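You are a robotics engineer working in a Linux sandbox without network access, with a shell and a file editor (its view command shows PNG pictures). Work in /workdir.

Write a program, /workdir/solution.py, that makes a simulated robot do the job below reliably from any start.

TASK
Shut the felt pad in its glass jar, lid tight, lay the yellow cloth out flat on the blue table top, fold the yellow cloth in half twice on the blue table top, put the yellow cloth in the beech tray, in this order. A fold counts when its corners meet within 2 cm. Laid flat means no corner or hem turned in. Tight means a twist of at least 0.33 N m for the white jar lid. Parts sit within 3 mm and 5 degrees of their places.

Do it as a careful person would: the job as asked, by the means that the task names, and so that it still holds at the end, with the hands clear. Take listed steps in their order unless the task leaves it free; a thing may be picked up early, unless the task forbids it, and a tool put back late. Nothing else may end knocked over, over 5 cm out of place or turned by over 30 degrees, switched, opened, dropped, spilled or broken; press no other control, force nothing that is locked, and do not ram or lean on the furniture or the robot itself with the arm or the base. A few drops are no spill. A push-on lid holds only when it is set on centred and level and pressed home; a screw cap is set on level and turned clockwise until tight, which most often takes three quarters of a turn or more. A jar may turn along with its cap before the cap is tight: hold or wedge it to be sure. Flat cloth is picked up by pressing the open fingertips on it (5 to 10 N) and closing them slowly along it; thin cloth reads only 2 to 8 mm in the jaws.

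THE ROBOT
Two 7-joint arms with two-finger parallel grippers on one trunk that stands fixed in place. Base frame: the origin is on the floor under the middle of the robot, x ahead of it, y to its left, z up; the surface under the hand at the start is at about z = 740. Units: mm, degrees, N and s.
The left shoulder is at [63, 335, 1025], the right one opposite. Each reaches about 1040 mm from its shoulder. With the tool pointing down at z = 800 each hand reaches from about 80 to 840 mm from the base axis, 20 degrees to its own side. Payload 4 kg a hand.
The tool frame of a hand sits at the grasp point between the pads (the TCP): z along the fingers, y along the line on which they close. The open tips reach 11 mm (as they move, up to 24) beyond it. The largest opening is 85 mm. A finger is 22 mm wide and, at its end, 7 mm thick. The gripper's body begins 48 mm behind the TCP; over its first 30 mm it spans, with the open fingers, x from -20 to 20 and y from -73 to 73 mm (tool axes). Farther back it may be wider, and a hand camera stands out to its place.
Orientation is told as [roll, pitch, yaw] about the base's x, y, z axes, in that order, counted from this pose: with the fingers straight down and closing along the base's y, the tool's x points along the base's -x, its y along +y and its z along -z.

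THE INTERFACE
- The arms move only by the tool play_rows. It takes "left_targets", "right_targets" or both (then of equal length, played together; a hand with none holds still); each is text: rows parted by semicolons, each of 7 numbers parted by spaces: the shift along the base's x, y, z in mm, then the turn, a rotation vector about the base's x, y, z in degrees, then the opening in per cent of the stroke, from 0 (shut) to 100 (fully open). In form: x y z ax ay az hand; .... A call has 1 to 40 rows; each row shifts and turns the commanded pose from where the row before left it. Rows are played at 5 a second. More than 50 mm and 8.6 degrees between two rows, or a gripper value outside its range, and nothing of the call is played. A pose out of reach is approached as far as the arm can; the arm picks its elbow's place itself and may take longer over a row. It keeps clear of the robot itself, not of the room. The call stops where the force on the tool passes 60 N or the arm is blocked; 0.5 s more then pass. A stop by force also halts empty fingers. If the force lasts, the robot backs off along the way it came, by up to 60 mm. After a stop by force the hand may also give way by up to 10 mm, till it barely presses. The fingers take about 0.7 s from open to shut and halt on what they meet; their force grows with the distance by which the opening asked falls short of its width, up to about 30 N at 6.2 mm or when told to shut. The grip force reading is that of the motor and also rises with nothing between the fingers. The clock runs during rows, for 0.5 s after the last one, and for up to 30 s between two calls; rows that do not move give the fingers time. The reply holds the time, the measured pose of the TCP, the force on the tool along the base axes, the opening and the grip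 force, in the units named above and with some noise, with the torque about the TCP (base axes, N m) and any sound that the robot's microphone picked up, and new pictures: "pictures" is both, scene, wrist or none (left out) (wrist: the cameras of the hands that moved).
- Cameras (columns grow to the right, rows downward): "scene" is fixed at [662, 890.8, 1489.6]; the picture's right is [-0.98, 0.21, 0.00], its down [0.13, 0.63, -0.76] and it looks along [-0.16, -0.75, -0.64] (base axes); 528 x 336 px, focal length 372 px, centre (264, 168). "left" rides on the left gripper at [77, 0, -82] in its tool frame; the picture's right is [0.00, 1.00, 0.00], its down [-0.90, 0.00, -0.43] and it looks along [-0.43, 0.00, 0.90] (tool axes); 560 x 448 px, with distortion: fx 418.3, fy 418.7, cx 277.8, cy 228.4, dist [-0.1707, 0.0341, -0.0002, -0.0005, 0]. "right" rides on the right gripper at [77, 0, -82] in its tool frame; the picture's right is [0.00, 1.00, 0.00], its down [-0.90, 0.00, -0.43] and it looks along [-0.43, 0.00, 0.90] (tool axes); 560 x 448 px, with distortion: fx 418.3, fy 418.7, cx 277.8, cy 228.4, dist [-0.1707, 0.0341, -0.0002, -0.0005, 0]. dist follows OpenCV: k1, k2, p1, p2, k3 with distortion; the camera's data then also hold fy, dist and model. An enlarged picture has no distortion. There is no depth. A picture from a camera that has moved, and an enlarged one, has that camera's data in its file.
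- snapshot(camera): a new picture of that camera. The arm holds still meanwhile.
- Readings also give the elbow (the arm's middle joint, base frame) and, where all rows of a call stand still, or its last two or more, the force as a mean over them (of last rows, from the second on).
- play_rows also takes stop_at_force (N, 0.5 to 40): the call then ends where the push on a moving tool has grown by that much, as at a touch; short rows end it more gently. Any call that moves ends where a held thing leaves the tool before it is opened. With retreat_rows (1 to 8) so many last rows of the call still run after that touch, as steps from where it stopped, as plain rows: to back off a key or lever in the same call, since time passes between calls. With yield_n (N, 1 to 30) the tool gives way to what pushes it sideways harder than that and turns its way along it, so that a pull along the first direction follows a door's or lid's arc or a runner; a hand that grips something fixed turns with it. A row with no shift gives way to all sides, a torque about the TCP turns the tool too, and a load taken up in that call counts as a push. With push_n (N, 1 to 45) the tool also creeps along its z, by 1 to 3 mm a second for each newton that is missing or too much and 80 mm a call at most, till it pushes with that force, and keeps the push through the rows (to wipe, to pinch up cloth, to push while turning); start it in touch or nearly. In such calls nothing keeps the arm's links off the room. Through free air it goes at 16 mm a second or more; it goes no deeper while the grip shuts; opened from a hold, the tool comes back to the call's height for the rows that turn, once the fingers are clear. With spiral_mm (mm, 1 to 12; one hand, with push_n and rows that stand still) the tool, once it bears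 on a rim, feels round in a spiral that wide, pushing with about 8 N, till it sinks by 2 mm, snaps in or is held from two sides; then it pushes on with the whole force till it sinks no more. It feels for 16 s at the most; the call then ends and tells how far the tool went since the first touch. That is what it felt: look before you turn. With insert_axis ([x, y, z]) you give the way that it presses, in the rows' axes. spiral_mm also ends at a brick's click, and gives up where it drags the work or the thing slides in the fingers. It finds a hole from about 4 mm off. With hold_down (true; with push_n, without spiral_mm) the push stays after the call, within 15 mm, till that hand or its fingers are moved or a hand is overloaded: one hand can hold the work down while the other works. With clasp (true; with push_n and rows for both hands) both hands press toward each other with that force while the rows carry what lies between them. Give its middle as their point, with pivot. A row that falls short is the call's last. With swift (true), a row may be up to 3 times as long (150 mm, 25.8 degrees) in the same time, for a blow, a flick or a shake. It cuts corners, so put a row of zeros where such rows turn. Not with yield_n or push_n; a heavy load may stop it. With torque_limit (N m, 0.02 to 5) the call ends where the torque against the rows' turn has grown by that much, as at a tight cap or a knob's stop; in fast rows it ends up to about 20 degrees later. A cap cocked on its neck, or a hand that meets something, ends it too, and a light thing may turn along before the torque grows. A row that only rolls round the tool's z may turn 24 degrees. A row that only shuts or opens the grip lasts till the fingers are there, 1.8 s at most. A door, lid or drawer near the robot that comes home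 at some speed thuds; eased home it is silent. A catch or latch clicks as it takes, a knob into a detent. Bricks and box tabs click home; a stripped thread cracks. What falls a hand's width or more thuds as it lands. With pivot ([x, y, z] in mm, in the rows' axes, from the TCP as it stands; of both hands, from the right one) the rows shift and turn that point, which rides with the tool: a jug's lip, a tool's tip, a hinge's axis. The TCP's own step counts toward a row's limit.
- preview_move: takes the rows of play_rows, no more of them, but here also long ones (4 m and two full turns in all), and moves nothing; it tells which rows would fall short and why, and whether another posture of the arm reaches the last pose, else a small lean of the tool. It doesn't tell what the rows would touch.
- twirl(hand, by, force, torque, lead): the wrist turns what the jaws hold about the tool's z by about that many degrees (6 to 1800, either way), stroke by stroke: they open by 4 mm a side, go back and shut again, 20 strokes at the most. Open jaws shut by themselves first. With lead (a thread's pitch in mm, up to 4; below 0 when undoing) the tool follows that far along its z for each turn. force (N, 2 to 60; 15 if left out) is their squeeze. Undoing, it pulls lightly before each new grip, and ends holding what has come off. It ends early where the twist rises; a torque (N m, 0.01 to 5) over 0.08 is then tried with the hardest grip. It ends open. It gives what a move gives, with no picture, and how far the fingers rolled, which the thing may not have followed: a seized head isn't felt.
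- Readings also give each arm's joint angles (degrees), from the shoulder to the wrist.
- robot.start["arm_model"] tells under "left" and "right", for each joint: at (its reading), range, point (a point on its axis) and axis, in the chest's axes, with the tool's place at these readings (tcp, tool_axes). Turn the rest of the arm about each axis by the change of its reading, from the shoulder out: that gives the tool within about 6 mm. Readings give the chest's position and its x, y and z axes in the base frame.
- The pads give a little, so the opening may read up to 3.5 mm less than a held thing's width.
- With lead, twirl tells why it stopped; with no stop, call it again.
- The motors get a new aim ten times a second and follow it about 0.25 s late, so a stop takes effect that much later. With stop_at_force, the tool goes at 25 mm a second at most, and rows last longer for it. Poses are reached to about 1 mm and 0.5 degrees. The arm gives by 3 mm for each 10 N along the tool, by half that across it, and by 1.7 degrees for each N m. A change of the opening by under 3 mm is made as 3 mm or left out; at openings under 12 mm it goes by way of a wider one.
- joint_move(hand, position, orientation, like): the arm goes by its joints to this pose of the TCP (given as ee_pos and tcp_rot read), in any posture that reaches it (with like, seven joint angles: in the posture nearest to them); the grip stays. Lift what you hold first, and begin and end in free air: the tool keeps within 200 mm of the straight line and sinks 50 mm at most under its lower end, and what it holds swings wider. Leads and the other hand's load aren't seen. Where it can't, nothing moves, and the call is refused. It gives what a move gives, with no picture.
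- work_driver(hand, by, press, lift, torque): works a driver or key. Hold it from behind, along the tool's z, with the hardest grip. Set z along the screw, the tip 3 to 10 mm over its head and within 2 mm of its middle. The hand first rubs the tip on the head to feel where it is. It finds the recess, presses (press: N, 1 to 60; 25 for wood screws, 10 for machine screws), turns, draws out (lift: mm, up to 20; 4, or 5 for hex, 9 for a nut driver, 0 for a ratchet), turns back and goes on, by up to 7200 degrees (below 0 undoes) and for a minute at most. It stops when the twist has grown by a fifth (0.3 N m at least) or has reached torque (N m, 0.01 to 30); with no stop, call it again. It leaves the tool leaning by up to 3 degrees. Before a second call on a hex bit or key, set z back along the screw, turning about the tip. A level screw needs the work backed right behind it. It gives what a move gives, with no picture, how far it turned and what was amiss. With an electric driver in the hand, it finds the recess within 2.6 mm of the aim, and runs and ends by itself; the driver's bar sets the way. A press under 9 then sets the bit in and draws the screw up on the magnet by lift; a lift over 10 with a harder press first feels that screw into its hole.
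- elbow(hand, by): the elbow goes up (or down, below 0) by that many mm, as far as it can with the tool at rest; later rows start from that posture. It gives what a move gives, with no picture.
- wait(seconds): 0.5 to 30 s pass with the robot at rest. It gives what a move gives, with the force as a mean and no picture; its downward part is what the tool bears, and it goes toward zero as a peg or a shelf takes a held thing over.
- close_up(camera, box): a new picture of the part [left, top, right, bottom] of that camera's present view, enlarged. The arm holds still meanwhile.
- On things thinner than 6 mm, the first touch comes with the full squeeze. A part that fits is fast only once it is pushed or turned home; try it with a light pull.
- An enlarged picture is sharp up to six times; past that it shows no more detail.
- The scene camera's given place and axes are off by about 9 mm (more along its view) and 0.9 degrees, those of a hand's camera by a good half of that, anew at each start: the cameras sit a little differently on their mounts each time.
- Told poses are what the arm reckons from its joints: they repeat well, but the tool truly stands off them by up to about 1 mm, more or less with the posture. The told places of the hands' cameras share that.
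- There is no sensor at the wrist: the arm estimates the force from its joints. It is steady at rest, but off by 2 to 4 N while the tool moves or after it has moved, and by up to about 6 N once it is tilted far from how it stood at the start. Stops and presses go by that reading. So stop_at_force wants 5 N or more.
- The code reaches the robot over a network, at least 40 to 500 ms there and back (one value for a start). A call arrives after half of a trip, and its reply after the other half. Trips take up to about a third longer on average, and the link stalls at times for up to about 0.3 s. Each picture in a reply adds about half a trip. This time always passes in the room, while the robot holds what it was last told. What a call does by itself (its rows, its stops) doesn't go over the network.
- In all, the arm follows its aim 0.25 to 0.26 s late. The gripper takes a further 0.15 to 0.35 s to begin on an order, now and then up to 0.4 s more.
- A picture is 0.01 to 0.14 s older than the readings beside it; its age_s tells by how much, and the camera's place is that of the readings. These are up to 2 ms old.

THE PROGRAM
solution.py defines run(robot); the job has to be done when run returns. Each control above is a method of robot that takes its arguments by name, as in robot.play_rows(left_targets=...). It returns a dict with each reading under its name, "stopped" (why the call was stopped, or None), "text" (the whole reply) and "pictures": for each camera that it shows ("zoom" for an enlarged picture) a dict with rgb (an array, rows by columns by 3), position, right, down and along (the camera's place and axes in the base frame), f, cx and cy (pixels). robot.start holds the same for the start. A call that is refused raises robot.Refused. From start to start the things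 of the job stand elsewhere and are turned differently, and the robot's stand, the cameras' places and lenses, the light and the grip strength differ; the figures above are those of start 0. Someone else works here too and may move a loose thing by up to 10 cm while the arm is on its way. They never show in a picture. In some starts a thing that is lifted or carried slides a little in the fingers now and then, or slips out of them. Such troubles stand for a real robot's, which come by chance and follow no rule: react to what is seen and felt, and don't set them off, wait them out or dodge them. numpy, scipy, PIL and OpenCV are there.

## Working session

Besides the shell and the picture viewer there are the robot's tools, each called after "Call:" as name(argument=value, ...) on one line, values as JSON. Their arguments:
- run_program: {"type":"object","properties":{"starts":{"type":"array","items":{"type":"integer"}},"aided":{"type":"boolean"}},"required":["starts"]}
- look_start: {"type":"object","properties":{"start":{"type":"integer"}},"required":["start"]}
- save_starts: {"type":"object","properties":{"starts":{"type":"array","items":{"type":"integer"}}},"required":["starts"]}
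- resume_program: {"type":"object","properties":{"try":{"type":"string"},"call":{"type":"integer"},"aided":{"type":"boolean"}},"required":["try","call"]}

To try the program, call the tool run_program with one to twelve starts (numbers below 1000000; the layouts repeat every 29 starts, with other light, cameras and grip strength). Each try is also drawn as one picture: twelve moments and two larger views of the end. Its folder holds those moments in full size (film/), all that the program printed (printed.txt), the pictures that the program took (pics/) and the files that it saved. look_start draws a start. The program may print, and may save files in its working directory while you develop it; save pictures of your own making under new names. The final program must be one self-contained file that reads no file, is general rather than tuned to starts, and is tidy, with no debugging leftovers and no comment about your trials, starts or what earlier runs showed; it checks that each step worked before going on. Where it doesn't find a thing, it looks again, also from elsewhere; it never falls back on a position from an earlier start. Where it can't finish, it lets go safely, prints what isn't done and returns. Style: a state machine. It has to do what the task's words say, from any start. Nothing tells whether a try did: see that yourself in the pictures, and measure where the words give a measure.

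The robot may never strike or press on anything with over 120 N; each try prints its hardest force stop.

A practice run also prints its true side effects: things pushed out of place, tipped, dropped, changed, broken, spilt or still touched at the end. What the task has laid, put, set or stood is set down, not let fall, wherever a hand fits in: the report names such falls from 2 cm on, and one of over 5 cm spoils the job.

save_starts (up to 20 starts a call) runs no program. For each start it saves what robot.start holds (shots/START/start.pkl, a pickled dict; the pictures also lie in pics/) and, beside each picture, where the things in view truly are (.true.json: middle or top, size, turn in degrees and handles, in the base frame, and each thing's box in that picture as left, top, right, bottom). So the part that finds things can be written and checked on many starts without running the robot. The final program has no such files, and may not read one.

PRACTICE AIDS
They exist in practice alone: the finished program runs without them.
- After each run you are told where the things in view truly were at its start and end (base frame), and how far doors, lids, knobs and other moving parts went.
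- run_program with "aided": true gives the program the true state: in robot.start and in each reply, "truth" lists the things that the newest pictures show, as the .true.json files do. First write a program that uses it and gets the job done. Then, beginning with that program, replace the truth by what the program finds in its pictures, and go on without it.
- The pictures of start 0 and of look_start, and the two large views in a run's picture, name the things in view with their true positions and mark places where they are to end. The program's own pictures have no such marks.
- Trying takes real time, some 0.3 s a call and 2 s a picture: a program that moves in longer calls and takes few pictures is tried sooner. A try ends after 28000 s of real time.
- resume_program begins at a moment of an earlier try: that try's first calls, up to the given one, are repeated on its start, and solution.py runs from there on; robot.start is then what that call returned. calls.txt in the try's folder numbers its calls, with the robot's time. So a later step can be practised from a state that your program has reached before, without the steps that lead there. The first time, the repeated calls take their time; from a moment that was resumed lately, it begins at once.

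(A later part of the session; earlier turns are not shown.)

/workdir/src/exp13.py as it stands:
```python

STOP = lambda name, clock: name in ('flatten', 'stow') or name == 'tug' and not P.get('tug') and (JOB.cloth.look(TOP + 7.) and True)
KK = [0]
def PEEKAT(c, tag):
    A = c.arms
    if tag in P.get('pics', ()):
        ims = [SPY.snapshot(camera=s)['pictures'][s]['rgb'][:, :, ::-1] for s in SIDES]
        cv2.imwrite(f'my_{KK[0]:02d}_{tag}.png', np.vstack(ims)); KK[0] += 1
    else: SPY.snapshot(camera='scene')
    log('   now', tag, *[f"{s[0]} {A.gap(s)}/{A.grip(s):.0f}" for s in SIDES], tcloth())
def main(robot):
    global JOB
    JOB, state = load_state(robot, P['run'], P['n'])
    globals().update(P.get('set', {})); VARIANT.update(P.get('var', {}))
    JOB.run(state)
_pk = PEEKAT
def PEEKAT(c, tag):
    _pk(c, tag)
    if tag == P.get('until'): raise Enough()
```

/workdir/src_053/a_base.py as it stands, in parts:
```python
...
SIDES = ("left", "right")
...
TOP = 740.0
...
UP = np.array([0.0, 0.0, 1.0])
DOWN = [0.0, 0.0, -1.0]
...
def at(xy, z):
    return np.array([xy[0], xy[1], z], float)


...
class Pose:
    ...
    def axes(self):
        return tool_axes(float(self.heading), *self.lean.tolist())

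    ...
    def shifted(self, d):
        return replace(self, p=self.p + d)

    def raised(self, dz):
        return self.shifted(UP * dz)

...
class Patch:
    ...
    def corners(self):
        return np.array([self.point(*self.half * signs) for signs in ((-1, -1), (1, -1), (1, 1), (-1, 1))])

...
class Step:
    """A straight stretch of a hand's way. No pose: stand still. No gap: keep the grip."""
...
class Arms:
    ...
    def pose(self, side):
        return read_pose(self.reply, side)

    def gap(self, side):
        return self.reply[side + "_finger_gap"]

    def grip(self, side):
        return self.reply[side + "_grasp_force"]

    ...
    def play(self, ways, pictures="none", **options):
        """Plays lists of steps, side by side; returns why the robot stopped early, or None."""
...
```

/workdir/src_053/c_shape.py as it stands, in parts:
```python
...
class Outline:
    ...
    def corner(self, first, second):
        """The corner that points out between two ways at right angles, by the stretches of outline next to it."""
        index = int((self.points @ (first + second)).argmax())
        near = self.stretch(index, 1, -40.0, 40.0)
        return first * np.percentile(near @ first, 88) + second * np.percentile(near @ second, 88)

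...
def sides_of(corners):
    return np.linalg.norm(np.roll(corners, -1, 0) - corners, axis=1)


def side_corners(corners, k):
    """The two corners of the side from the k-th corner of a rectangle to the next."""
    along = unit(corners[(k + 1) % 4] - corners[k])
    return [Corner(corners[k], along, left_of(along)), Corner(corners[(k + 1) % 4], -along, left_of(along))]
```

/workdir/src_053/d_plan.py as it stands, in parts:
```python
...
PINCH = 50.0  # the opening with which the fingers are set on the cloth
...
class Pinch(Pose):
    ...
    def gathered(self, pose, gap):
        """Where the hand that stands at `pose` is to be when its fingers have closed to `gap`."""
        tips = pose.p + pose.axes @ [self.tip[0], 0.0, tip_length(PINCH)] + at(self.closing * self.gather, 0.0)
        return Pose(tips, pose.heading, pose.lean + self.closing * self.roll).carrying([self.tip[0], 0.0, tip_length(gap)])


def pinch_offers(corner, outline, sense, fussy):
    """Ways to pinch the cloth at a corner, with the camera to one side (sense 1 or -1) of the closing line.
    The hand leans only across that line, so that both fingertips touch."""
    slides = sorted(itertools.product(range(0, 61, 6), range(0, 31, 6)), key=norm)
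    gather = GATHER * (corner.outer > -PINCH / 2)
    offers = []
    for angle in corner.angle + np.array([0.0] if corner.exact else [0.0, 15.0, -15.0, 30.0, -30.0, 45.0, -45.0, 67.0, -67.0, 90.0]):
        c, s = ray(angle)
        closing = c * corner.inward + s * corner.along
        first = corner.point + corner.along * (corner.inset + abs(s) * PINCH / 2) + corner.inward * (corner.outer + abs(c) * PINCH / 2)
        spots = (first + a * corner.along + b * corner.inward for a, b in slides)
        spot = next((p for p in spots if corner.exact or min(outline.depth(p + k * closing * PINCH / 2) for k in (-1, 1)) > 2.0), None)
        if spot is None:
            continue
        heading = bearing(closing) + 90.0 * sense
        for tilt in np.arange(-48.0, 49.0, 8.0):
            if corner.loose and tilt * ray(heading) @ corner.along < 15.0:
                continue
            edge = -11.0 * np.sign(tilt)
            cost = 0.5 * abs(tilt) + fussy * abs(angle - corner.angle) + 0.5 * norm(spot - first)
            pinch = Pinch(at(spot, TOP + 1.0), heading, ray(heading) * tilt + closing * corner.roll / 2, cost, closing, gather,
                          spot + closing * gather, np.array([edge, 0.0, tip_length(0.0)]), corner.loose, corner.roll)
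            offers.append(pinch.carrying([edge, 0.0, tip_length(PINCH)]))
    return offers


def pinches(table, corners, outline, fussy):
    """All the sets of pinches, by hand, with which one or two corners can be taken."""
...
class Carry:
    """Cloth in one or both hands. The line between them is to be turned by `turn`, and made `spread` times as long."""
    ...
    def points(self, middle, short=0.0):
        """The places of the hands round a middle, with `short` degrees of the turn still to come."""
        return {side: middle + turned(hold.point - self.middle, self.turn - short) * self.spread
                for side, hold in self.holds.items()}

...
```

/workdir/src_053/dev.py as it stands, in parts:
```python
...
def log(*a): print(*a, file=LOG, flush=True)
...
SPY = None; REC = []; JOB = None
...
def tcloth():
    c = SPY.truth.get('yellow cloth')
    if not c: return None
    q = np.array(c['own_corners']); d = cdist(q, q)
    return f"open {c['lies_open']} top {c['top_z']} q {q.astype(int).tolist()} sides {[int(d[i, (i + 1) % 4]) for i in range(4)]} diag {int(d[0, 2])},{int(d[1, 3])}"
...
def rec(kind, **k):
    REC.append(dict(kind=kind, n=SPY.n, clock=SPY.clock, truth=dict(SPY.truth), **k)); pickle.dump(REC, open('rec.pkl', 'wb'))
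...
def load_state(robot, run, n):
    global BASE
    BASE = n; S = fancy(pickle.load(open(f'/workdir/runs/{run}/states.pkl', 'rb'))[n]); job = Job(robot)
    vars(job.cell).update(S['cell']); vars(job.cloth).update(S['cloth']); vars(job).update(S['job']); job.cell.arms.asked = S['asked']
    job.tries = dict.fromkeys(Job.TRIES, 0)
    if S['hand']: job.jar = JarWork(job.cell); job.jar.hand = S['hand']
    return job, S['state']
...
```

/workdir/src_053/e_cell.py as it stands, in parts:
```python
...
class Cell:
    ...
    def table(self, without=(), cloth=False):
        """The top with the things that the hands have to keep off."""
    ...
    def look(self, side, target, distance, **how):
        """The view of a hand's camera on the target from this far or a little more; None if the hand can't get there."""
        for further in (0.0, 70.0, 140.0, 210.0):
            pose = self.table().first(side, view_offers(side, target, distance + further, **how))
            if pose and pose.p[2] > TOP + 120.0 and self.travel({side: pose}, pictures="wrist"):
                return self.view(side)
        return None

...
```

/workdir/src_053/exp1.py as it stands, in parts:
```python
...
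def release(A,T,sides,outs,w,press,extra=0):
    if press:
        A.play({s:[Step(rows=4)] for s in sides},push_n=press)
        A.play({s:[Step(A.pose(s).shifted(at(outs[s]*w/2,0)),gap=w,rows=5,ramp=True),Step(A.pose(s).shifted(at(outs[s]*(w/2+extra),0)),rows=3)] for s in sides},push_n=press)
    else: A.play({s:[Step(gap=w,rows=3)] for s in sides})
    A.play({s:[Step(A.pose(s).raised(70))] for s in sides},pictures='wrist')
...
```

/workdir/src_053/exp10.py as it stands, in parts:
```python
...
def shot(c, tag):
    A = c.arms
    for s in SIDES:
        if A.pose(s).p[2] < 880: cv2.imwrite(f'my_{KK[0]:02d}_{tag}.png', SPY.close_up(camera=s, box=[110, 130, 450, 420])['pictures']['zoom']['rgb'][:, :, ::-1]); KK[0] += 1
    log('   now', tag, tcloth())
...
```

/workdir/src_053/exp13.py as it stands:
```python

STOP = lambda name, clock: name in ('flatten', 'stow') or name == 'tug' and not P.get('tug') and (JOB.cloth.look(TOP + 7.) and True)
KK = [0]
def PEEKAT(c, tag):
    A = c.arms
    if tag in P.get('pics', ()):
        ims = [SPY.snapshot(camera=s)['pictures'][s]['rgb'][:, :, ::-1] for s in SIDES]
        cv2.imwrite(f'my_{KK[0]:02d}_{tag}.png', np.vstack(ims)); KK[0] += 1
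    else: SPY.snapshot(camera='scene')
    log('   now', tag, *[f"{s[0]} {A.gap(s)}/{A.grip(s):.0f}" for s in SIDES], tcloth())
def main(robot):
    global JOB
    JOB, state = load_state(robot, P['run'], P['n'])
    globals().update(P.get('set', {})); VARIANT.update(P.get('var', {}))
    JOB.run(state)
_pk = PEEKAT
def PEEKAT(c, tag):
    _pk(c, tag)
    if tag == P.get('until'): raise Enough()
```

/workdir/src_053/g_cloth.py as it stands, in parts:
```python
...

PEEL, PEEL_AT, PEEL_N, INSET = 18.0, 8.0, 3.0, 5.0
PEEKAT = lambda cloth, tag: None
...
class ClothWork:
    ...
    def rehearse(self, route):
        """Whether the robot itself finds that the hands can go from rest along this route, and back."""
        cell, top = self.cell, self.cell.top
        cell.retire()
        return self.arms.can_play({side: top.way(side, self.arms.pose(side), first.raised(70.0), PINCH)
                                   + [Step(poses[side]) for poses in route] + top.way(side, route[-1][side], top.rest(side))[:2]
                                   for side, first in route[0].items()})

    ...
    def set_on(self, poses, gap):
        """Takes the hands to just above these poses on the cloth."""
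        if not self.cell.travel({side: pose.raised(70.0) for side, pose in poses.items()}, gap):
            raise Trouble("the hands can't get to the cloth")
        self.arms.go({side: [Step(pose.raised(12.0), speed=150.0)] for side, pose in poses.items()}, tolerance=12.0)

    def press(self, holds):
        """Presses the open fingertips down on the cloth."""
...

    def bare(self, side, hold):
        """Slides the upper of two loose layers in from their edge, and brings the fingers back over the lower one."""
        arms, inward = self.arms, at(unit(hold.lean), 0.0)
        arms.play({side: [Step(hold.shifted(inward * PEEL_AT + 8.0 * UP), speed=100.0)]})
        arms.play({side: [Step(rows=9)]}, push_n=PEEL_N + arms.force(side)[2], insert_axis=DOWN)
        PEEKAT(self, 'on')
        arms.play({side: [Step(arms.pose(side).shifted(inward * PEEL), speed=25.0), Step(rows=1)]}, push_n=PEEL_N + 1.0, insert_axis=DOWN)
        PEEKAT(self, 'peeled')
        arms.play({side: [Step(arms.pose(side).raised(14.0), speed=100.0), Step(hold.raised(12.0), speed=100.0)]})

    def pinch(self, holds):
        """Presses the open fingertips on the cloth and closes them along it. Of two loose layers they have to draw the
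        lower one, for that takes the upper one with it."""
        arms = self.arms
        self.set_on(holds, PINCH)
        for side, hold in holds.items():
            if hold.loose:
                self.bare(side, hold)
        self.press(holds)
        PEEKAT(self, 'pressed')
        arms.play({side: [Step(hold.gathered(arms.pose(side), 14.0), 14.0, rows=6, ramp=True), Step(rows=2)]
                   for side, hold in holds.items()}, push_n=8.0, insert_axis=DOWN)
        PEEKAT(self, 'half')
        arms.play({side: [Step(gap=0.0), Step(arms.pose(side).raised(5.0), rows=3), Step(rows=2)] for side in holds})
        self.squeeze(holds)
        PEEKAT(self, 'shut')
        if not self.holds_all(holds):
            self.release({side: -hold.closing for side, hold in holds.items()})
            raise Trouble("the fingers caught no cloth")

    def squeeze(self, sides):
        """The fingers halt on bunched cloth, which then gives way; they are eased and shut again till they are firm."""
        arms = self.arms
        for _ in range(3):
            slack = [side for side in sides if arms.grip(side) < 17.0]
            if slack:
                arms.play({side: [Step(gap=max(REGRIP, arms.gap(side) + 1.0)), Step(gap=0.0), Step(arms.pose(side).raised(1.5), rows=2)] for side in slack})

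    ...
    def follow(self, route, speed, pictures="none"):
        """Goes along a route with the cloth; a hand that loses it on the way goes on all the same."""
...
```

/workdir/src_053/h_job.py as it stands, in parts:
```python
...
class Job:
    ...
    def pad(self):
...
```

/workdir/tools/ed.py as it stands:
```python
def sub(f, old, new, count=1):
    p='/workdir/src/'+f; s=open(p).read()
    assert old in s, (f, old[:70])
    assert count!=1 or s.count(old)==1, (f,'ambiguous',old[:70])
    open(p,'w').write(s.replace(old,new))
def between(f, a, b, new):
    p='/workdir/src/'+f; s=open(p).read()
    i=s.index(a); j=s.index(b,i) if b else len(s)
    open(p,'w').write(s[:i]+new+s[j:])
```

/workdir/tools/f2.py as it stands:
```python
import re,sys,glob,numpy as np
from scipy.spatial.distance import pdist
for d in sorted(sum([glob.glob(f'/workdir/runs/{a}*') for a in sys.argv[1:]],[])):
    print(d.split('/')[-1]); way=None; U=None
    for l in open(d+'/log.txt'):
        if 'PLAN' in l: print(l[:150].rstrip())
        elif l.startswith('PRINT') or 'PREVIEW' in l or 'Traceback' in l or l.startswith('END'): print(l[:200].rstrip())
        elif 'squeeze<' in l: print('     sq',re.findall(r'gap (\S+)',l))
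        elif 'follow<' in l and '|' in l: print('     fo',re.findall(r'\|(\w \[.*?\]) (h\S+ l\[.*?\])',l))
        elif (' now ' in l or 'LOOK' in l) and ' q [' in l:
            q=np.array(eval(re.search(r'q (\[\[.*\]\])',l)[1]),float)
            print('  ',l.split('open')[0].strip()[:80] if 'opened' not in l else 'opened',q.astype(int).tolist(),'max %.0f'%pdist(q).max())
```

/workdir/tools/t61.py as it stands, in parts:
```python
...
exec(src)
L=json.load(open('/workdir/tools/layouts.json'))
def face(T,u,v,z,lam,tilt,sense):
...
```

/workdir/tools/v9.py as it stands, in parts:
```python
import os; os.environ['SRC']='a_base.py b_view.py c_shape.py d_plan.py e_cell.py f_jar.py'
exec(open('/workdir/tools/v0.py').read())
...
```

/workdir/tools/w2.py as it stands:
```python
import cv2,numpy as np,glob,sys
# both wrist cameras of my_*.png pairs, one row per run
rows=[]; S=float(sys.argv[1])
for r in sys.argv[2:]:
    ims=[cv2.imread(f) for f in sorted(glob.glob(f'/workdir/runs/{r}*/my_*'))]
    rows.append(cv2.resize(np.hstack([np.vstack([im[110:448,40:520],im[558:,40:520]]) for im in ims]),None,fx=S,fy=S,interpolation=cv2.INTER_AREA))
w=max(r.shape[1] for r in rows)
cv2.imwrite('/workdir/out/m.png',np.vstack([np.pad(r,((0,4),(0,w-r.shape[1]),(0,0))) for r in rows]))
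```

View /workdir/out/m.png

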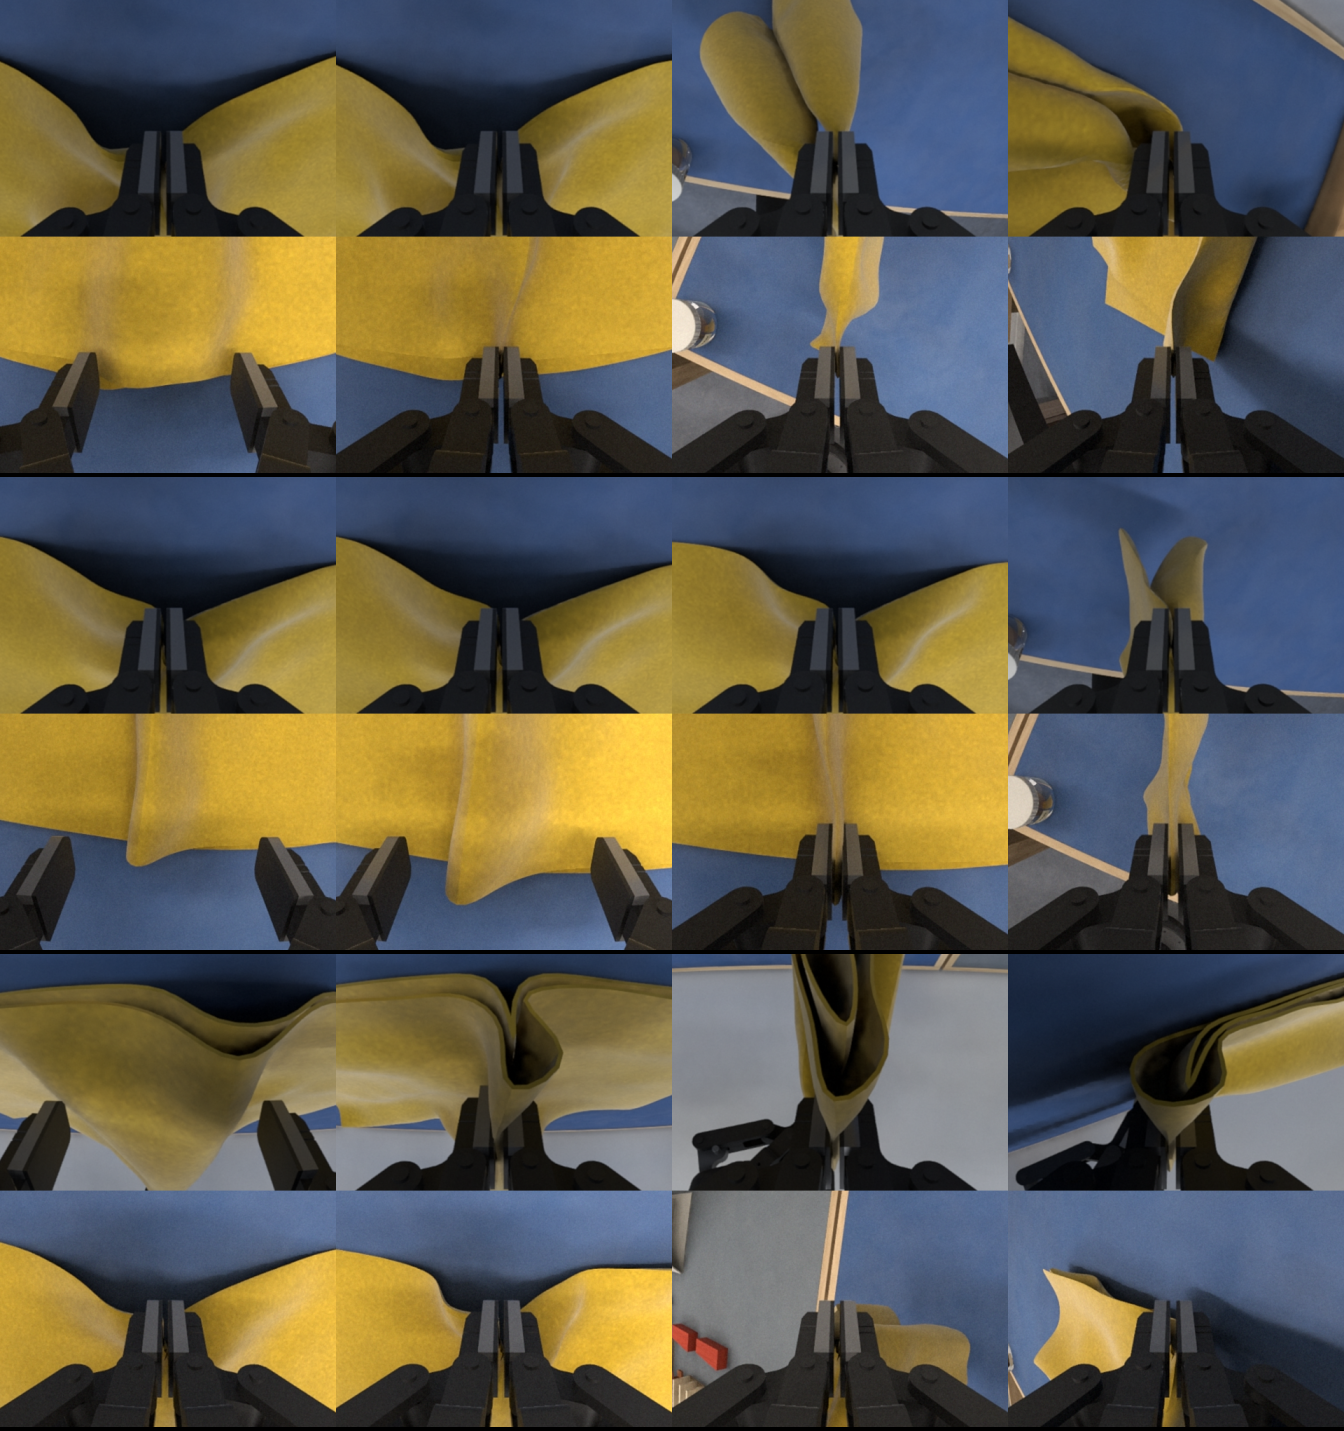

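```bash
cd /workdir && python - <<'E'
import sys; sys.path.insert(0,'/workdir/tools')
from ed import *
between('g_cloth.py','    def bare(self','    def pinch(self','')
sub('g_cloth.py','''        for side, hold in holds.items():
            if hold.loose:
                self.bare(side, hold)
''','')
sub('g_cloth.py','PEEL, PEEL_AT, PEEL_N, INSET = 18.0, 8.0, 3.0, 5.0','INSET, PUSH, KEEP, LEAN = 8.0, 8.0, False, 15.0')
sub('g_cloth.py','''14.0, rows=6, ramp=True), Step(rows=2)]
                   for side, hold in holds.items()}, push_n=8.0, insert_axis=DOWN)
        PEEKAT(self, 'half')
''','''14.0, rows=int(PINCH / 8), ramp=True), Step(rows=2)]
                   for side, hold in holds.items()}, push_n=PUSH, insert_axis=DOWN)
        PEEKAT(self, 'half')
        if KEEP:
            arms.play({side: [Step(gap=0.0), Step(rows=3)] for side in holds}, push_n=PUSH, insert_axis=DOWN)
''')
sub('d_plan.py','@ corner.along < 15.0','@ corner.along < LEAN')
E
cat > src/p.py <<'E'
P = dict(run='028_start3', n=174, pics=('pressed','half','shut','hung','landed'), set=dict(PINCH=80.0, KEEP=True))
E
tools/b.sh dev.py exp13.py p.py; sed -n '/def pinch(self/,/def squeeze/p' src/g_cloth.py
```

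```text
2159 solution.py
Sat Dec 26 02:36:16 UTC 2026
    def pinch(self, holds):
        """Presses the open fingertips on the cloth and closes them along it. Of two loose layers they have to draw the
        lower one, for that takes the upper one with it."""
        arms = self.arms
        self.set_on(holds, PINCH)
        self.press(holds)
        PEEKAT(self, 'pressed')
        arms.play({side: [Step(hold.gathered(arms.pose(side), 14.0), 14.0, rows=int(PINCH / 8), ramp=True), Step(rows=2)]
                   for side, hold in holds.items()}, push_n=PUSH, insert_axis=DOWN)
        PEEKAT(self, 'half')
        if KEEP:
            arms.play({side: [Step(gap=0.0), Step(rows=3)] for side in holds}, push_n=PUSH, insert_axis=DOWN)
        arms.play({side: [Step(gap=0.0), Step(arms.pose(side).raised(5.0), rows=3), Step(rows=2)] for side in holds})
        self.squeeze(holds)
        PEEKAT(self, 'shut')
        if not self.holds_all(holds):
            self.release({side: -hold.closing for side, hold in holds.items()})
            raise Trouble("the fingers caught no cloth")

    def squeeze(self, sides):
```

Call:
resume_program(try="028_start3", call=174, aided=true)

```text
start 3: the program ran to its end; ended at 498 s after 36 calls; force stops 0; side effects: none; picture: runs/055_start3/film.png
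truly, at the start (base frame, mm): glass jar middle [612.0, 37.0, 770.0], turned 30.0 degrees; felt pad middle [754.0, 148.0, 752.0], turned -19.0 degrees; white jar lid middle [623.0, 242.0, 747.0], turned 144.0 degrees; yellow cloth middle [683.0, -120.0, 764.0], its own corners [[663.0, -126.0, 741.0], [650.0, -242.0, 741.0], [787.0, -109.0, 741.0], [732.0, 23.0, 749.0]], 22% lying open; blue table top top [700.0, -140.0, 740.0], turned 90.0 degrees; cloth tray top [734.0, -454.0, 746.0], turned -98.0 degrees
truly, at the end (base frame, mm): glass jar middle [503.0, 322.0, 770.0], turned -49.0 degrees; white jar lid middle [503.0, 322.0, 796.0], turned 130.0 degrees; yellow cloth middle [721.0, -65.0, 746.0], its own corners [[604.0, -48.0, 742.0], [607.0, -28.0, 741.0], [608.0, -22.0, 745.0], [614.0, -10.0, 747.0]], 26% lying open; blue table top top [700.0, -140.0, 740.0], turned 90.0 degrees; cloth tray top [734.0, -454.0, 746.0], turned -98.0 degrees; short maple divider middle [415.0, 542.0, 769.0], turned -90.0 degrees; short maple divider middle [415.0, 572.0, 769.0], turned -90.0 degrees; short maple divider middle [415.0, 602.0, 769.0], turned -90.0 degrees; short maple divider middle [415.0, 632.0, 769.0], turned -90.0 degrees; short maple divider middle [415.0, 662.0, 769.0], turned -90.0 degrees; slotted holder middle [415.0, 632.0, 750.0], turned -90.0 degrees; short maple divider middle [415.0, 692.0, 769.0], turned -90.0 degrees; short maple divider middle [415.0, 722.0, 769.0], turned -90.0 degrees
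```

```bash
cd /workdir && python tools/f2.py 055; python tools/w2.py 0.7 055
```

```text
055_start3
   LOOK share 0.506 whole True flat False sides [354. 187. 359. 187.] miss 7 TRUE [[537, 209, 743], [538, -149, 743], [541, -152, 741], [538, 204, 741]] max 361
  PLAN fold True span 168->0.0 cost 154 turn 23 way 22 edge [-152    0] l[-165   13] cl-0 tilt8 r[-165 -154] cl-0 tilt24
   now pressed l 81.6/2 r 81.2/2 [[537, 209, 743], [538, -149, 743], [541, -152, 741], [539, 204, 741]] max 361
   now half l 12.7/2 r 13.3/4 [[538, 173, 743], [532, -111, 743], [535, -116, 741], [541, 171, 741]] max 289
   now shut l 2.9/25 r 4.4/25 [[522, 151, 741], [525, -89, 743], [525, -90, 741], [540, 170, 742]] max 260
     fo [('l [679.9  29.3 970. ]', 'h23 l[11  5]'), ('r [519.3 -37.3 974.5]', 'h23 l[22  9]')]
     fo [('l [715.1 222.3 972.6]', 'h23 l[  5 -11]'), ('r [552.4 147.9 973.8]', 'h23 l[22  9]')]
   now hung l 2.0/25 r 4.4/24 [[528, 143, 826], [549, 120, 811], [546, 131, 809], [546, 155, 808]] max 35
     fo [('l [772.1  89.1 889.7]', 'h23 l[  9 -22]'), ('r [615.3  14.2 894.4]', 'h22 l[11  5]')]
   now grazed l 2.0/24 r 4.4/25 [[574, 21, 752], [584, 24, 741], [582, 31, 742], [585, 45, 741]] max 29
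     fo [('l [822.7 -45.4 796.4]', 'h23 l[ 25 -29]'), ('r [ 680.8 -141.1  792.6]', 'h23 l[-7 49]')]
   now glide l 2.0/25 r 4.4/25 [[601, -37, 743], [607, -30, 741], [608, -24, 744], [611, -10, 747]] max 29
     fo [('l [824.5 -76.8 773.8]', 'h23 l[38  3]'), ('r [ 688.3 -159.1  769.9]', 'h23 l[-7 49]')]
   now landed l 2.0/25 r 4.4/25 [[607, -53, 744], [609, -33, 741], [609, -27, 745], [615, -15, 748]] max 39
   opened [[604, -48, 742], [607, -28, 741], [608, -22, 745], [614, -10, 747]] max 40
   LOOK share 0.245 whole True flat False sides [183. 163. 197. 178.] miss 15 TRUE [[604, -48, 742], [607, -28, 741], [608, -22, 745], [614, -10, 747]] max 40
END 497.4 real 111
```

View /workdir/out/m.png

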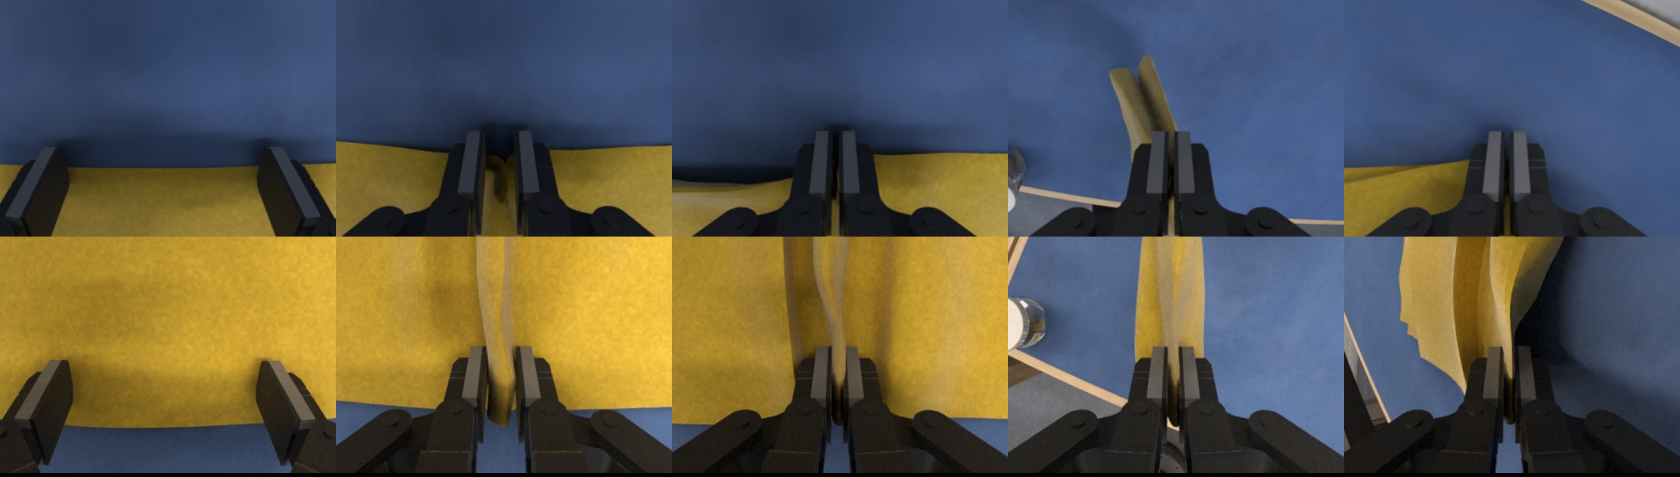

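```bash
cd /workdir && python - <<'E'
import sys; sys.path.insert(0,'/workdir/tools')
from ed import *
between('g_cloth.py','        if KEEP:','        PEEKAT(self, \'shut\')','''        firm = [side for side, hold in holds.items() if not hold.loose]
        for side in holds.keys() - firm:
            arms.play({side: [Step(gap=LIGHT, rows=2, ramp=True), Step(rows=4)]})
            PEEKAT(self, 'light')
        arms.play({side: [Step(gap=0.0), Step(arms.pose(side).raised(5.0), rows=3), Step(rows=2)] for side in firm})
        self.squeeze(firm)
''')
sub('g_cloth.py','INSET, PUSH, KEEP, LEAN = 8.0, 8.0, False, 15.0','INSET, PUSH, LIGHT, LEAN = 8.0, 8.0, 7.0, 15.0')
E
cat > src/p.py <<'E'
P = dict(run='028_start3', n=174, pics=('half','light','shut','hung','landed'), set=dict(PINCH=80.0, LIGHT=6.5))
E
tools/b.sh dev.py exp13.py p.py
```

```text
2161 solution.py
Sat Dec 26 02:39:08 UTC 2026
```

Call:
resume_program(try="028_start3", call=174, aided=true)

```text
start 3: the program ran to its end; ended at 501 s after 38 calls; force stops 0; side effects: none; picture: runs/056_start3/film.png
truly, at the start (base frame, mm): glass jar middle [612.0, 37.0, 770.0], turned 30.0 degrees; felt pad middle [754.0, 148.0, 752.0], turned -19.0 degrees; white jar lid middle [623.0, 242.0, 747.0], turned 144.0 degrees; yellow cloth middle [683.0, -120.0, 764.0], its own corners [[663.0, -126.0, 741.0], [650.0, -242.0, 741.0], [787.0, -109.0, 741.0], [732.0, 23.0, 749.0]], 22% lying open; blue table top top [700.0, -140.0, 740.0], turned 90.0 degrees; cloth tray top [734.0, -454.0, 746.0], turned -98.0 degrees
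truly, at the end (base frame, mm): glass jar middle [503.0, 322.0, 770.0], turned -49.0 degrees; white jar lid middle [503.0, 322.0, 796.0], turned 130.0 degrees; yellow cloth middle [773.0, -9.0, 752.0], its own corners [[733.0, 104.0, 741.0], [750.0, 52.0, 741.0], [784.0, 77.0, 754.0], [750.0, 93.0, 749.0]], 24% lying open; blue table top top [700.0, -140.0, 740.0], turned 90.0 degrees; cloth tray top [734.0, -454.0, 746.0], turned -98.0 degrees; short maple divider middle [415.0, 542.0, 769.0], turned -90.0 degrees; short maple divider middle [415.0, 572.0, 769.0], turned -90.0 degrees; short maple divider middle [415.0, 602.0, 769.0], turned -90.0 degrees; short maple divider middle [415.0, 632.0, 769.0], turned -90.0 degrees; short maple divider middle [415.0, 662.0, 769.0], turned -90.0 degrees; slotted holder middle [415.0, 632.0, 750.0], turned -90.0 degrees; short maple divider middle [415.0, 692.0, 769.0], turned -90.0 degrees; short maple divider middle [415.0, 722.0, 769.0], turned -90.0 degrees
```

```bash
cd /workdir && python tools/f2.py 056; python tools/w2.py 0.7 056
```

```text
056_start3
   LOOK share 0.506 whole True flat False sides [354. 187. 359. 187.] miss 7 TRUE [[537, 209, 743], [538, -149, 743], [541, -152, 741], [538, 204, 741]] max 361
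  PLAN fold True span 168->0.0 cost 154 turn 23 way 22 edge [-152    0] l[-165   13] cl-0 tilt8 r[-165 -154] cl-0 tilt24
   now pressed l 82.0/3 r 81.2/2 [[537, 209, 743], [538, -149, 743], [541, -152, 741], [538, 204, 741]] max 361
   now half l 12.0/2 r 14.4/1 [[538, 175, 743], [528, -95, 743], [530, -98, 741], [541, 174, 741]] max 273
   now light l 12.0/2 r 8.8/8 [[534, 167, 743], [528, -95, 743], [530, -99, 741], [540, 172, 742]] max 271
   now shut l 4.8/25 r 8.8/7 [[538, 166, 743], [531, -97, 743], [533, -100, 741], [544, 172, 742]] max 272
     fo [('l [712.4  34.6 887.9]', 'h6 l[ 6 -9]'), ('r [537.5   8.6 887. ]', 'h7 l[18  3]')]
     fo [('l [681.1  29.4 973.6]', 'h23 l[11  5]'), ('r [520.5 -38.1 974.2]', 'h23 l[22  9]')]
     fo [('l [715.  223.2 972. ]', 'h23 l[  4 -11]'), ('r [553.4 148.7 975. ]', 'h23 l[22  9]')]
   now hung l 4.4/24 r 6.8/0 [[666, 221, 759], [704, 159, 754], [709, 194, 741], [677, 207, 753]] max 73
     fo [('l [771.4  88.8 890.7]', 'h23 l[  9 -22]'), ('r [615.2  12.9 895.2]', 'h23 l[11  5]')]
   now grazed l 4.0/25 r 6.8/0 [[666, 198, 741], [718, 117, 741], [735, 166, 741], [685, 178, 741]] max 96
     fo [('l [822.7 -44.  793.7]', 'h23 l[ 25 -28]'), ('r [ 681.  -138.9  791.3]', 'h22 l[-7 49]')]
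   now glide l 4.0/25 r 6.8/0 [[723, 125, 744], [746, 67, 741], [778, 91, 758], [746, 110, 750]] max 66
     fo [('l [825.2 -76.6 774.9]', 'h22 l[38  2]'), ('r [ 688.4 -158.9  768.5]', 'h23 l[-8 49]')]
   now landed l 4.4/25 r 6.8/0 [[736, 102, 741], [750, 52, 741], [785, 75, 754], [751, 93, 753]] max 57
   opened [[733, 104, 741], [750, 52, 741], [784, 77, 754], [750, 93, 749]] max 59
   LOOK share 0.235 whole True flat False sides [162. 171. 188. 182.] miss 19 TRUE [[733, 104, 741], [750, 52, 741], [784, 77, 754], [750, 93, 749]] max 59
END 500.0 real 123
```

View /workdir/out/m.png

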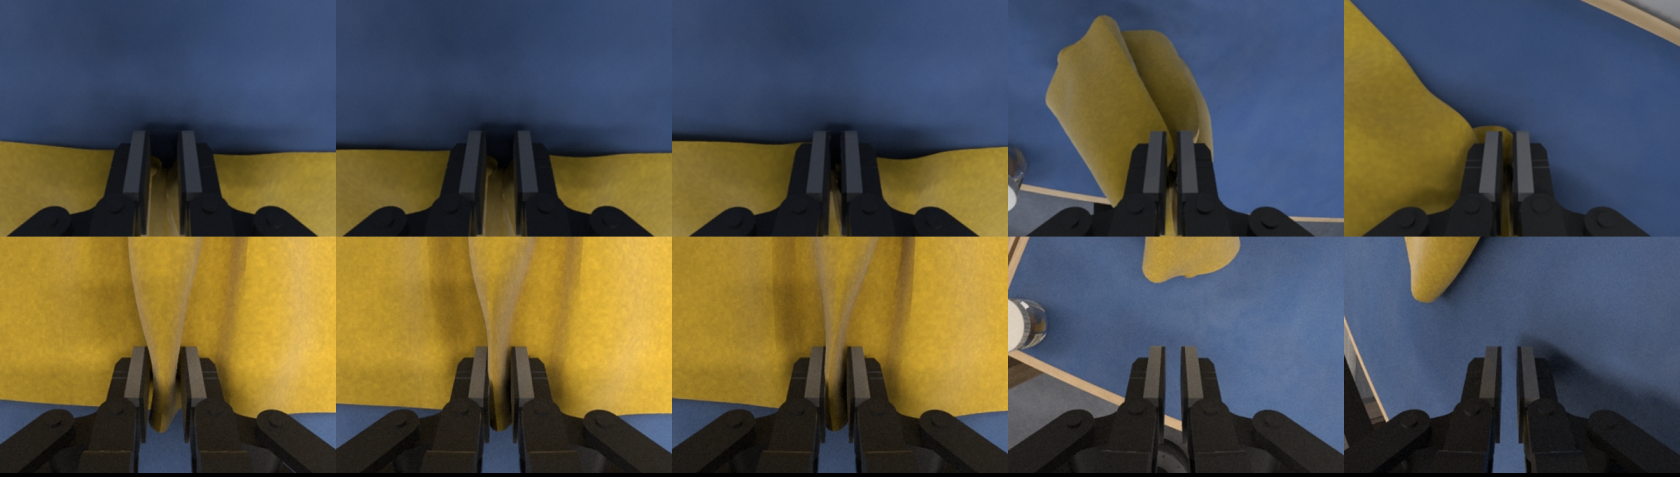

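```bash
cd /workdir && cat > src/exp15.py <<'E'

STOP = lambda name, clock: False
KK = [0]
def PEEKAT(c, tag):
    A = c.arms
    if tag in P.get('pics', ()):
        ims = [SPY.snapshot(camera=s)['pictures'][s]['rgb'][:, :, ::-1] for s in SIDES]
        cv2.imwrite(f'my_{KK[0]:02d}_{tag}.png', np.vstack(ims)); KK[0] += 1
    else: SPY.snapshot(camera='scene')
    log('   now', tag, *[f"{s[0]} {A.gap(s)}/{A.grip(s):.0f}" for s in SIDES], tcloth())
def best(c, O, cs, route=lambda h: []):
    found = sorted(pinches(c.cell.table(), cs, O, 1.0), key=cost_of)
    return next(h for h in found if route(h) is not None and c.rehearse([h, *route(h)]))
def main(robot):
    global JOB
    JOB, state = load_state(robot, P['run'], P['n'])
    c = JOB.cloth; A = c.arms
    O = c.look(TOP + 4.0); q = O.corners()
    near, far = sorted((1, 3), key=lambda j: side_corners(q, j)[0].inward @ c.cell.top.u)[::P.get('dir', 1)]
    cs = [replace(x, inset=P['inset'], outer=P['d'] - PINCH, exact=True, roll=P['roll']) for x in side_corners(q, near)]
    way = cs[0].inward; L = sides_of(q)[[0, 2]].mean(); end = (cs[0].point + cs[1].point) / 2
    def route(h):
        carry = Carry(c.cell.table(), h, 0.0); pt = lambda s: carry.points(end + way * s); B = L - P['hem']
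        return carry.route([(pt(85.), TOP + 40.), (pt(L / 2), TOP + L / 2 - 62.), (pt(B - 30.), TOP + 38., 0., 0., -way * P['pitch']), (pt(B), TOP + 9., 0., 1., -way * P['pitch'])])
    holds = best(c, O, cs, route); R = route(holds)
    log('  PLAN', {s: (h.point, h.lean, round(h.heading)) for s, h in holds.items()})
    c.pinch(holds)
    c.follow(R[:2], 90.); PEEKAT(c, 'hung')
    c.follow(R[2:], 70.); PEEKAT(c, 'landed')
    ways = {}
    for s in SIDES:
        p = A.pose(s); y = p.axes[:, 1] * np.sign(p.axes[:2, 1] @ way)
        opened = p.shifted(y * 8. + UP * 6.); on = opened.shifted(at(way * 32., 6.))
        ways[s] = [Step(opened, 20., rows=4, ramp=True), Step(rows=2), Step(on, speed=40.), Step(on.raised(60.), speed=120.)]
    A.play(ways); PEEKAT(c, 'dropped')
    c.look(TOP + 7.0)
    cs = [replace(x, inset=P['sw_in'], outer=P['sw'] - 43., exact=True) for x in side_corners(q, far)]
    holds = best(c, O, cs)
    c.set_on({s: h.gathered(h, 0.) for s, h in holds.items()}, 0.); c.press(holds); PEEKAT(c, 'set')
    c.release({s: -h.closing for s, h in holds.items()}, 78.)
    c.look(TOP + 7.0)
E
python - <<'E'
import sys; sys.path.insert(0,'/workdir/tools')
from ed import *
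E
cat > src/p.py <<'E'
P = dict(run='028_start3', n=174, pics=('shut','hung','landed','dropped','set','opened'), d=36., roll=8., inset=13., hem=48., pitch=36., sw=70., sw_in=13.)
E
tools/b.sh dev.py exp15.py p.py; cat tools/show.py | head -40
```

```text
2183 solution.py
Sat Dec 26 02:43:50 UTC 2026
# show.py run[:from[:to]] ... : top views of the looks with the plans
exec(open('/workdir/tools/v0.py').read())
def tile(r,plan,name,W=int(os.environ.get('W',300))):
    T=Table(*r['top']); v=View(r['view']['picture'],r['view']['mount'],r['view']['cast'])
    sc=560/W; O=Outline(r['points']); c=T.point(T.local(O.middle)[0],0); H=int(520/sc)
    uu,vv=np.meshgrid((np.arange(W)-W/2)*sc,(H/2-np.arange(H))*sc); xy=c+uu[...,None]*T.u+vv[...,None]*T.v
    im=np.clip(v.sample(v.picture['rgb'],xy,TOP+2)*1.35,0,255).astype(np.uint8)[:,:,::-1].copy()
    px=lambda p:(int((p[:2]-c)@T.u/sc+W/2),int(H/2-(p[:2]-c)@T.v/sc))
    t=r['truth'].get('yellow cloth')
    if t:
        for p in np.array(t['own_corners']): cv2.circle(im,px(p),5,(0,0,255) if p[2]<748 else (255,0,255),1)
    if plan:
        for s,(p,cl) in plan['holds'].items():
            cv2.line(im,px(p-cl*(GATHER+25)),px(p+cl*(25-GATHER)),(255,255,255),1); cv2.putText(im,s[0],px(p),0,0.45,(0,255,0),1)
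        cv2.arrowedLine(im,px(plan['edge']),px(plan['edge']+plan['way']*50),(255,255,0),1)
    cv2.putText(im,f"{name} n{r['n']} {O.share:.2f}"+(' S' if plan and plan['span'] else '')+(' F' if plan and plan['fold'] else ''),(2,12),0,0.42,(255,255,255),1)
    return im
if __name__=='__main__':
    tiles=[]
    for a in sys.argv[1:]:
        run,*rng=a.split(':'); R=pickle.load(open(f'/workdir/runs/{run}/rec.pkl','rb'))
        L=[(r,R[i+1] if i+1<len(R) and R[i+1]['kind']=='plan' else None) for i,r in enumerate(R) if r['kind']=='look']
        L=L[int(rng[0]) if rng and rng[0] else 0:int(rng[1]) if len(rng)>1 else None]
        tiles+=[tile(r,p,run.split('start')[1]) for r,p in L]
    grid(tiles,int(os.environ.get('C',5)))
```

Call:
resume_program(try="028_start3", call=174, aided=true)

```text
start 3: the program ran to its end; ended at 520 s after 46 calls; force stops 0; side effects: none; picture: runs/057_start3/film.png
truly, at the start (base frame, mm): glass jar middle [612.0, 37.0, 770.0], turned 30.0 degrees; felt pad middle [754.0, 148.0, 752.0], turned -19.0 degrees; white jar lid middle [623.0, 242.0, 747.0], turned 144.0 degrees; yellow cloth middle [683.0, -120.0, 764.0], its own corners [[663.0, -126.0, 741.0], [650.0, -242.0, 741.0], [787.0, -109.0, 741.0], [732.0, 23.0, 749.0]], 22% lying open; blue table top top [700.0, -140.0, 740.0], turned 90.0 degrees; cloth tray top [734.0, -454.0, 746.0], turned -98.0 degrees
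truly, at the end (base frame, mm): glass jar middle [501.0, 327.0, 770.0], turned -46.0 degrees; white jar lid middle [501.0, 327.0, 796.0], turned 133.0 degrees; yellow cloth middle [620.0, 126.0, 746.0], its own corners [[547.0, 242.0, 743.0], [538.0, 227.0, 754.0], [633.0, 19.0, 742.0], [549.0, 236.0, 741.0]], 28% lying open; blue table top top [700.0, -140.0, 740.0], turned 90.0 degrees; cloth tray top [734.0, -454.0, 746.0], turned -98.0 degrees; beech tray middle [734.0, -454.0, 757.0], turned -98.0 degrees
```

```bash
cd /workdir && cat > tools/w3.py <<'E'
import cv2,numpy as np,glob,sys,pickle
# wrist pairs and the looks' zooms, one band per run
rows=[]; S=float(sys.argv[1])
for r in sys.argv[2:]:
  for d in sorted(glob.glob(f'/workdir/runs/{r}*')):
    ims=[cv2.imread(f) for f in sorted(glob.glob(d+'/my_*'))]
    cols=[np.vstack([im[110:448,60:500],im[558:,60:500]]) for im in ims]
    z=[x['zoom']['rgb'][:,:,::-1] for x in pickle.load(open(d+'/rec.pkl','rb')) if x['kind']=='look'][1:][-2:]
    if z: cols.append(np.vstack([cv2.resize(i,(380,338),interpolation=cv2.INTER_AREA) for i in (z+z)[:2]]))
    rows.append(cv2.resize(np.hstack(cols),None,fx=S,fy=S,interpolation=cv2.INTER_AREA))
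w=max(r.shape[1] for r in rows)
cv2.imwrite('/workdir/out/m.png',np.vstack([np.pad(r,((0,4),(0,w-r.shape[1]),(0,0))) for r in rows]))
E
python tools/f2.py 057; python tools/w3.py 0.65 057
```

```text
057_start3
   LOOK share 0.506 whole True flat False sides [354. 186. 359. 187.] miss 7 TRUE [[537, 209, 743], [538, -149, 743], [541, -152, 741], [538, 204, 741]] max 361
  PLAN {'left': (array([ 550.7, -121.2]), array([23.9,  4.4]), 181), 'right': (array([ 712.1, -118.7]), array([-0.1,  4. ]), 1)}
   now pressed l 51.2/1 r 50.8/1 [[536, 209, 743], [539, -150, 742], [542, -154, 741], [538, 204, 741]] max 363
   now half l 14.0/3 r 14.8/1 [[536, 209, 743], [538, -134, 740], [541, -131, 741], [538, 204, 741]] max 343
     sq ['2.0/25']
   now shut l 2.0/25 r 2.0/25 [[535, 208, 743], [544, -122, 741], [548, -129, 741], [538, 204, 741]] max 337
     fo [('l [558.7  28.1 878.5]', 'h-179 l[0 0]'), ('r [710.2  20.8 877.4]', 'h1 l[-1 24]')]
   now hung l 2.0/25 r 1.6/25 [[536, 210, 743], [540, 27, 854], [636, -81, 741], [539, 205, 741]] max 308
     fo [('l [546.7 173.7 775. ]', 'h-179 l[ 25 -36]'), ('r [698.  159.8 775. ]', 'h1 l[24  0]')]
   now landed l 2.0/25 r 1.6/24 [[536, 212, 743], [539, 156, 750], [651, -4, 741], [539, 208, 741]] max 245
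   now dropped l 20.4/0 r 20.4/0 [[535, 213, 743], [538, 174, 757], [651, -7, 741], [538, 208, 741]] max 249
   LOOK share 0.281 whole True flat False sides [182. 185. 193. 191.] miss 167 TRUE [[535, 213, 743], [538, 174, 757], [651, -7, 741], [538, 208, 741]] max 249
   now set l 0.0/20 r 0.0/21 [[535, 213, 743], [539, 175, 757], [651, -6, 741], [539, 208, 741]] max 248
   opened [[547, 242, 742], [539, 226, 750], [633, 14, 741], [550, 236, 741]] max 244
   LOOK share 0.273 whole True flat False sides [179. 195. 185. 189.] miss 163 TRUE [[547, 242, 743], [538, 227, 754], [633, 19, 742], [549, 236, 741]] max 239
END 519.7 real 131
```

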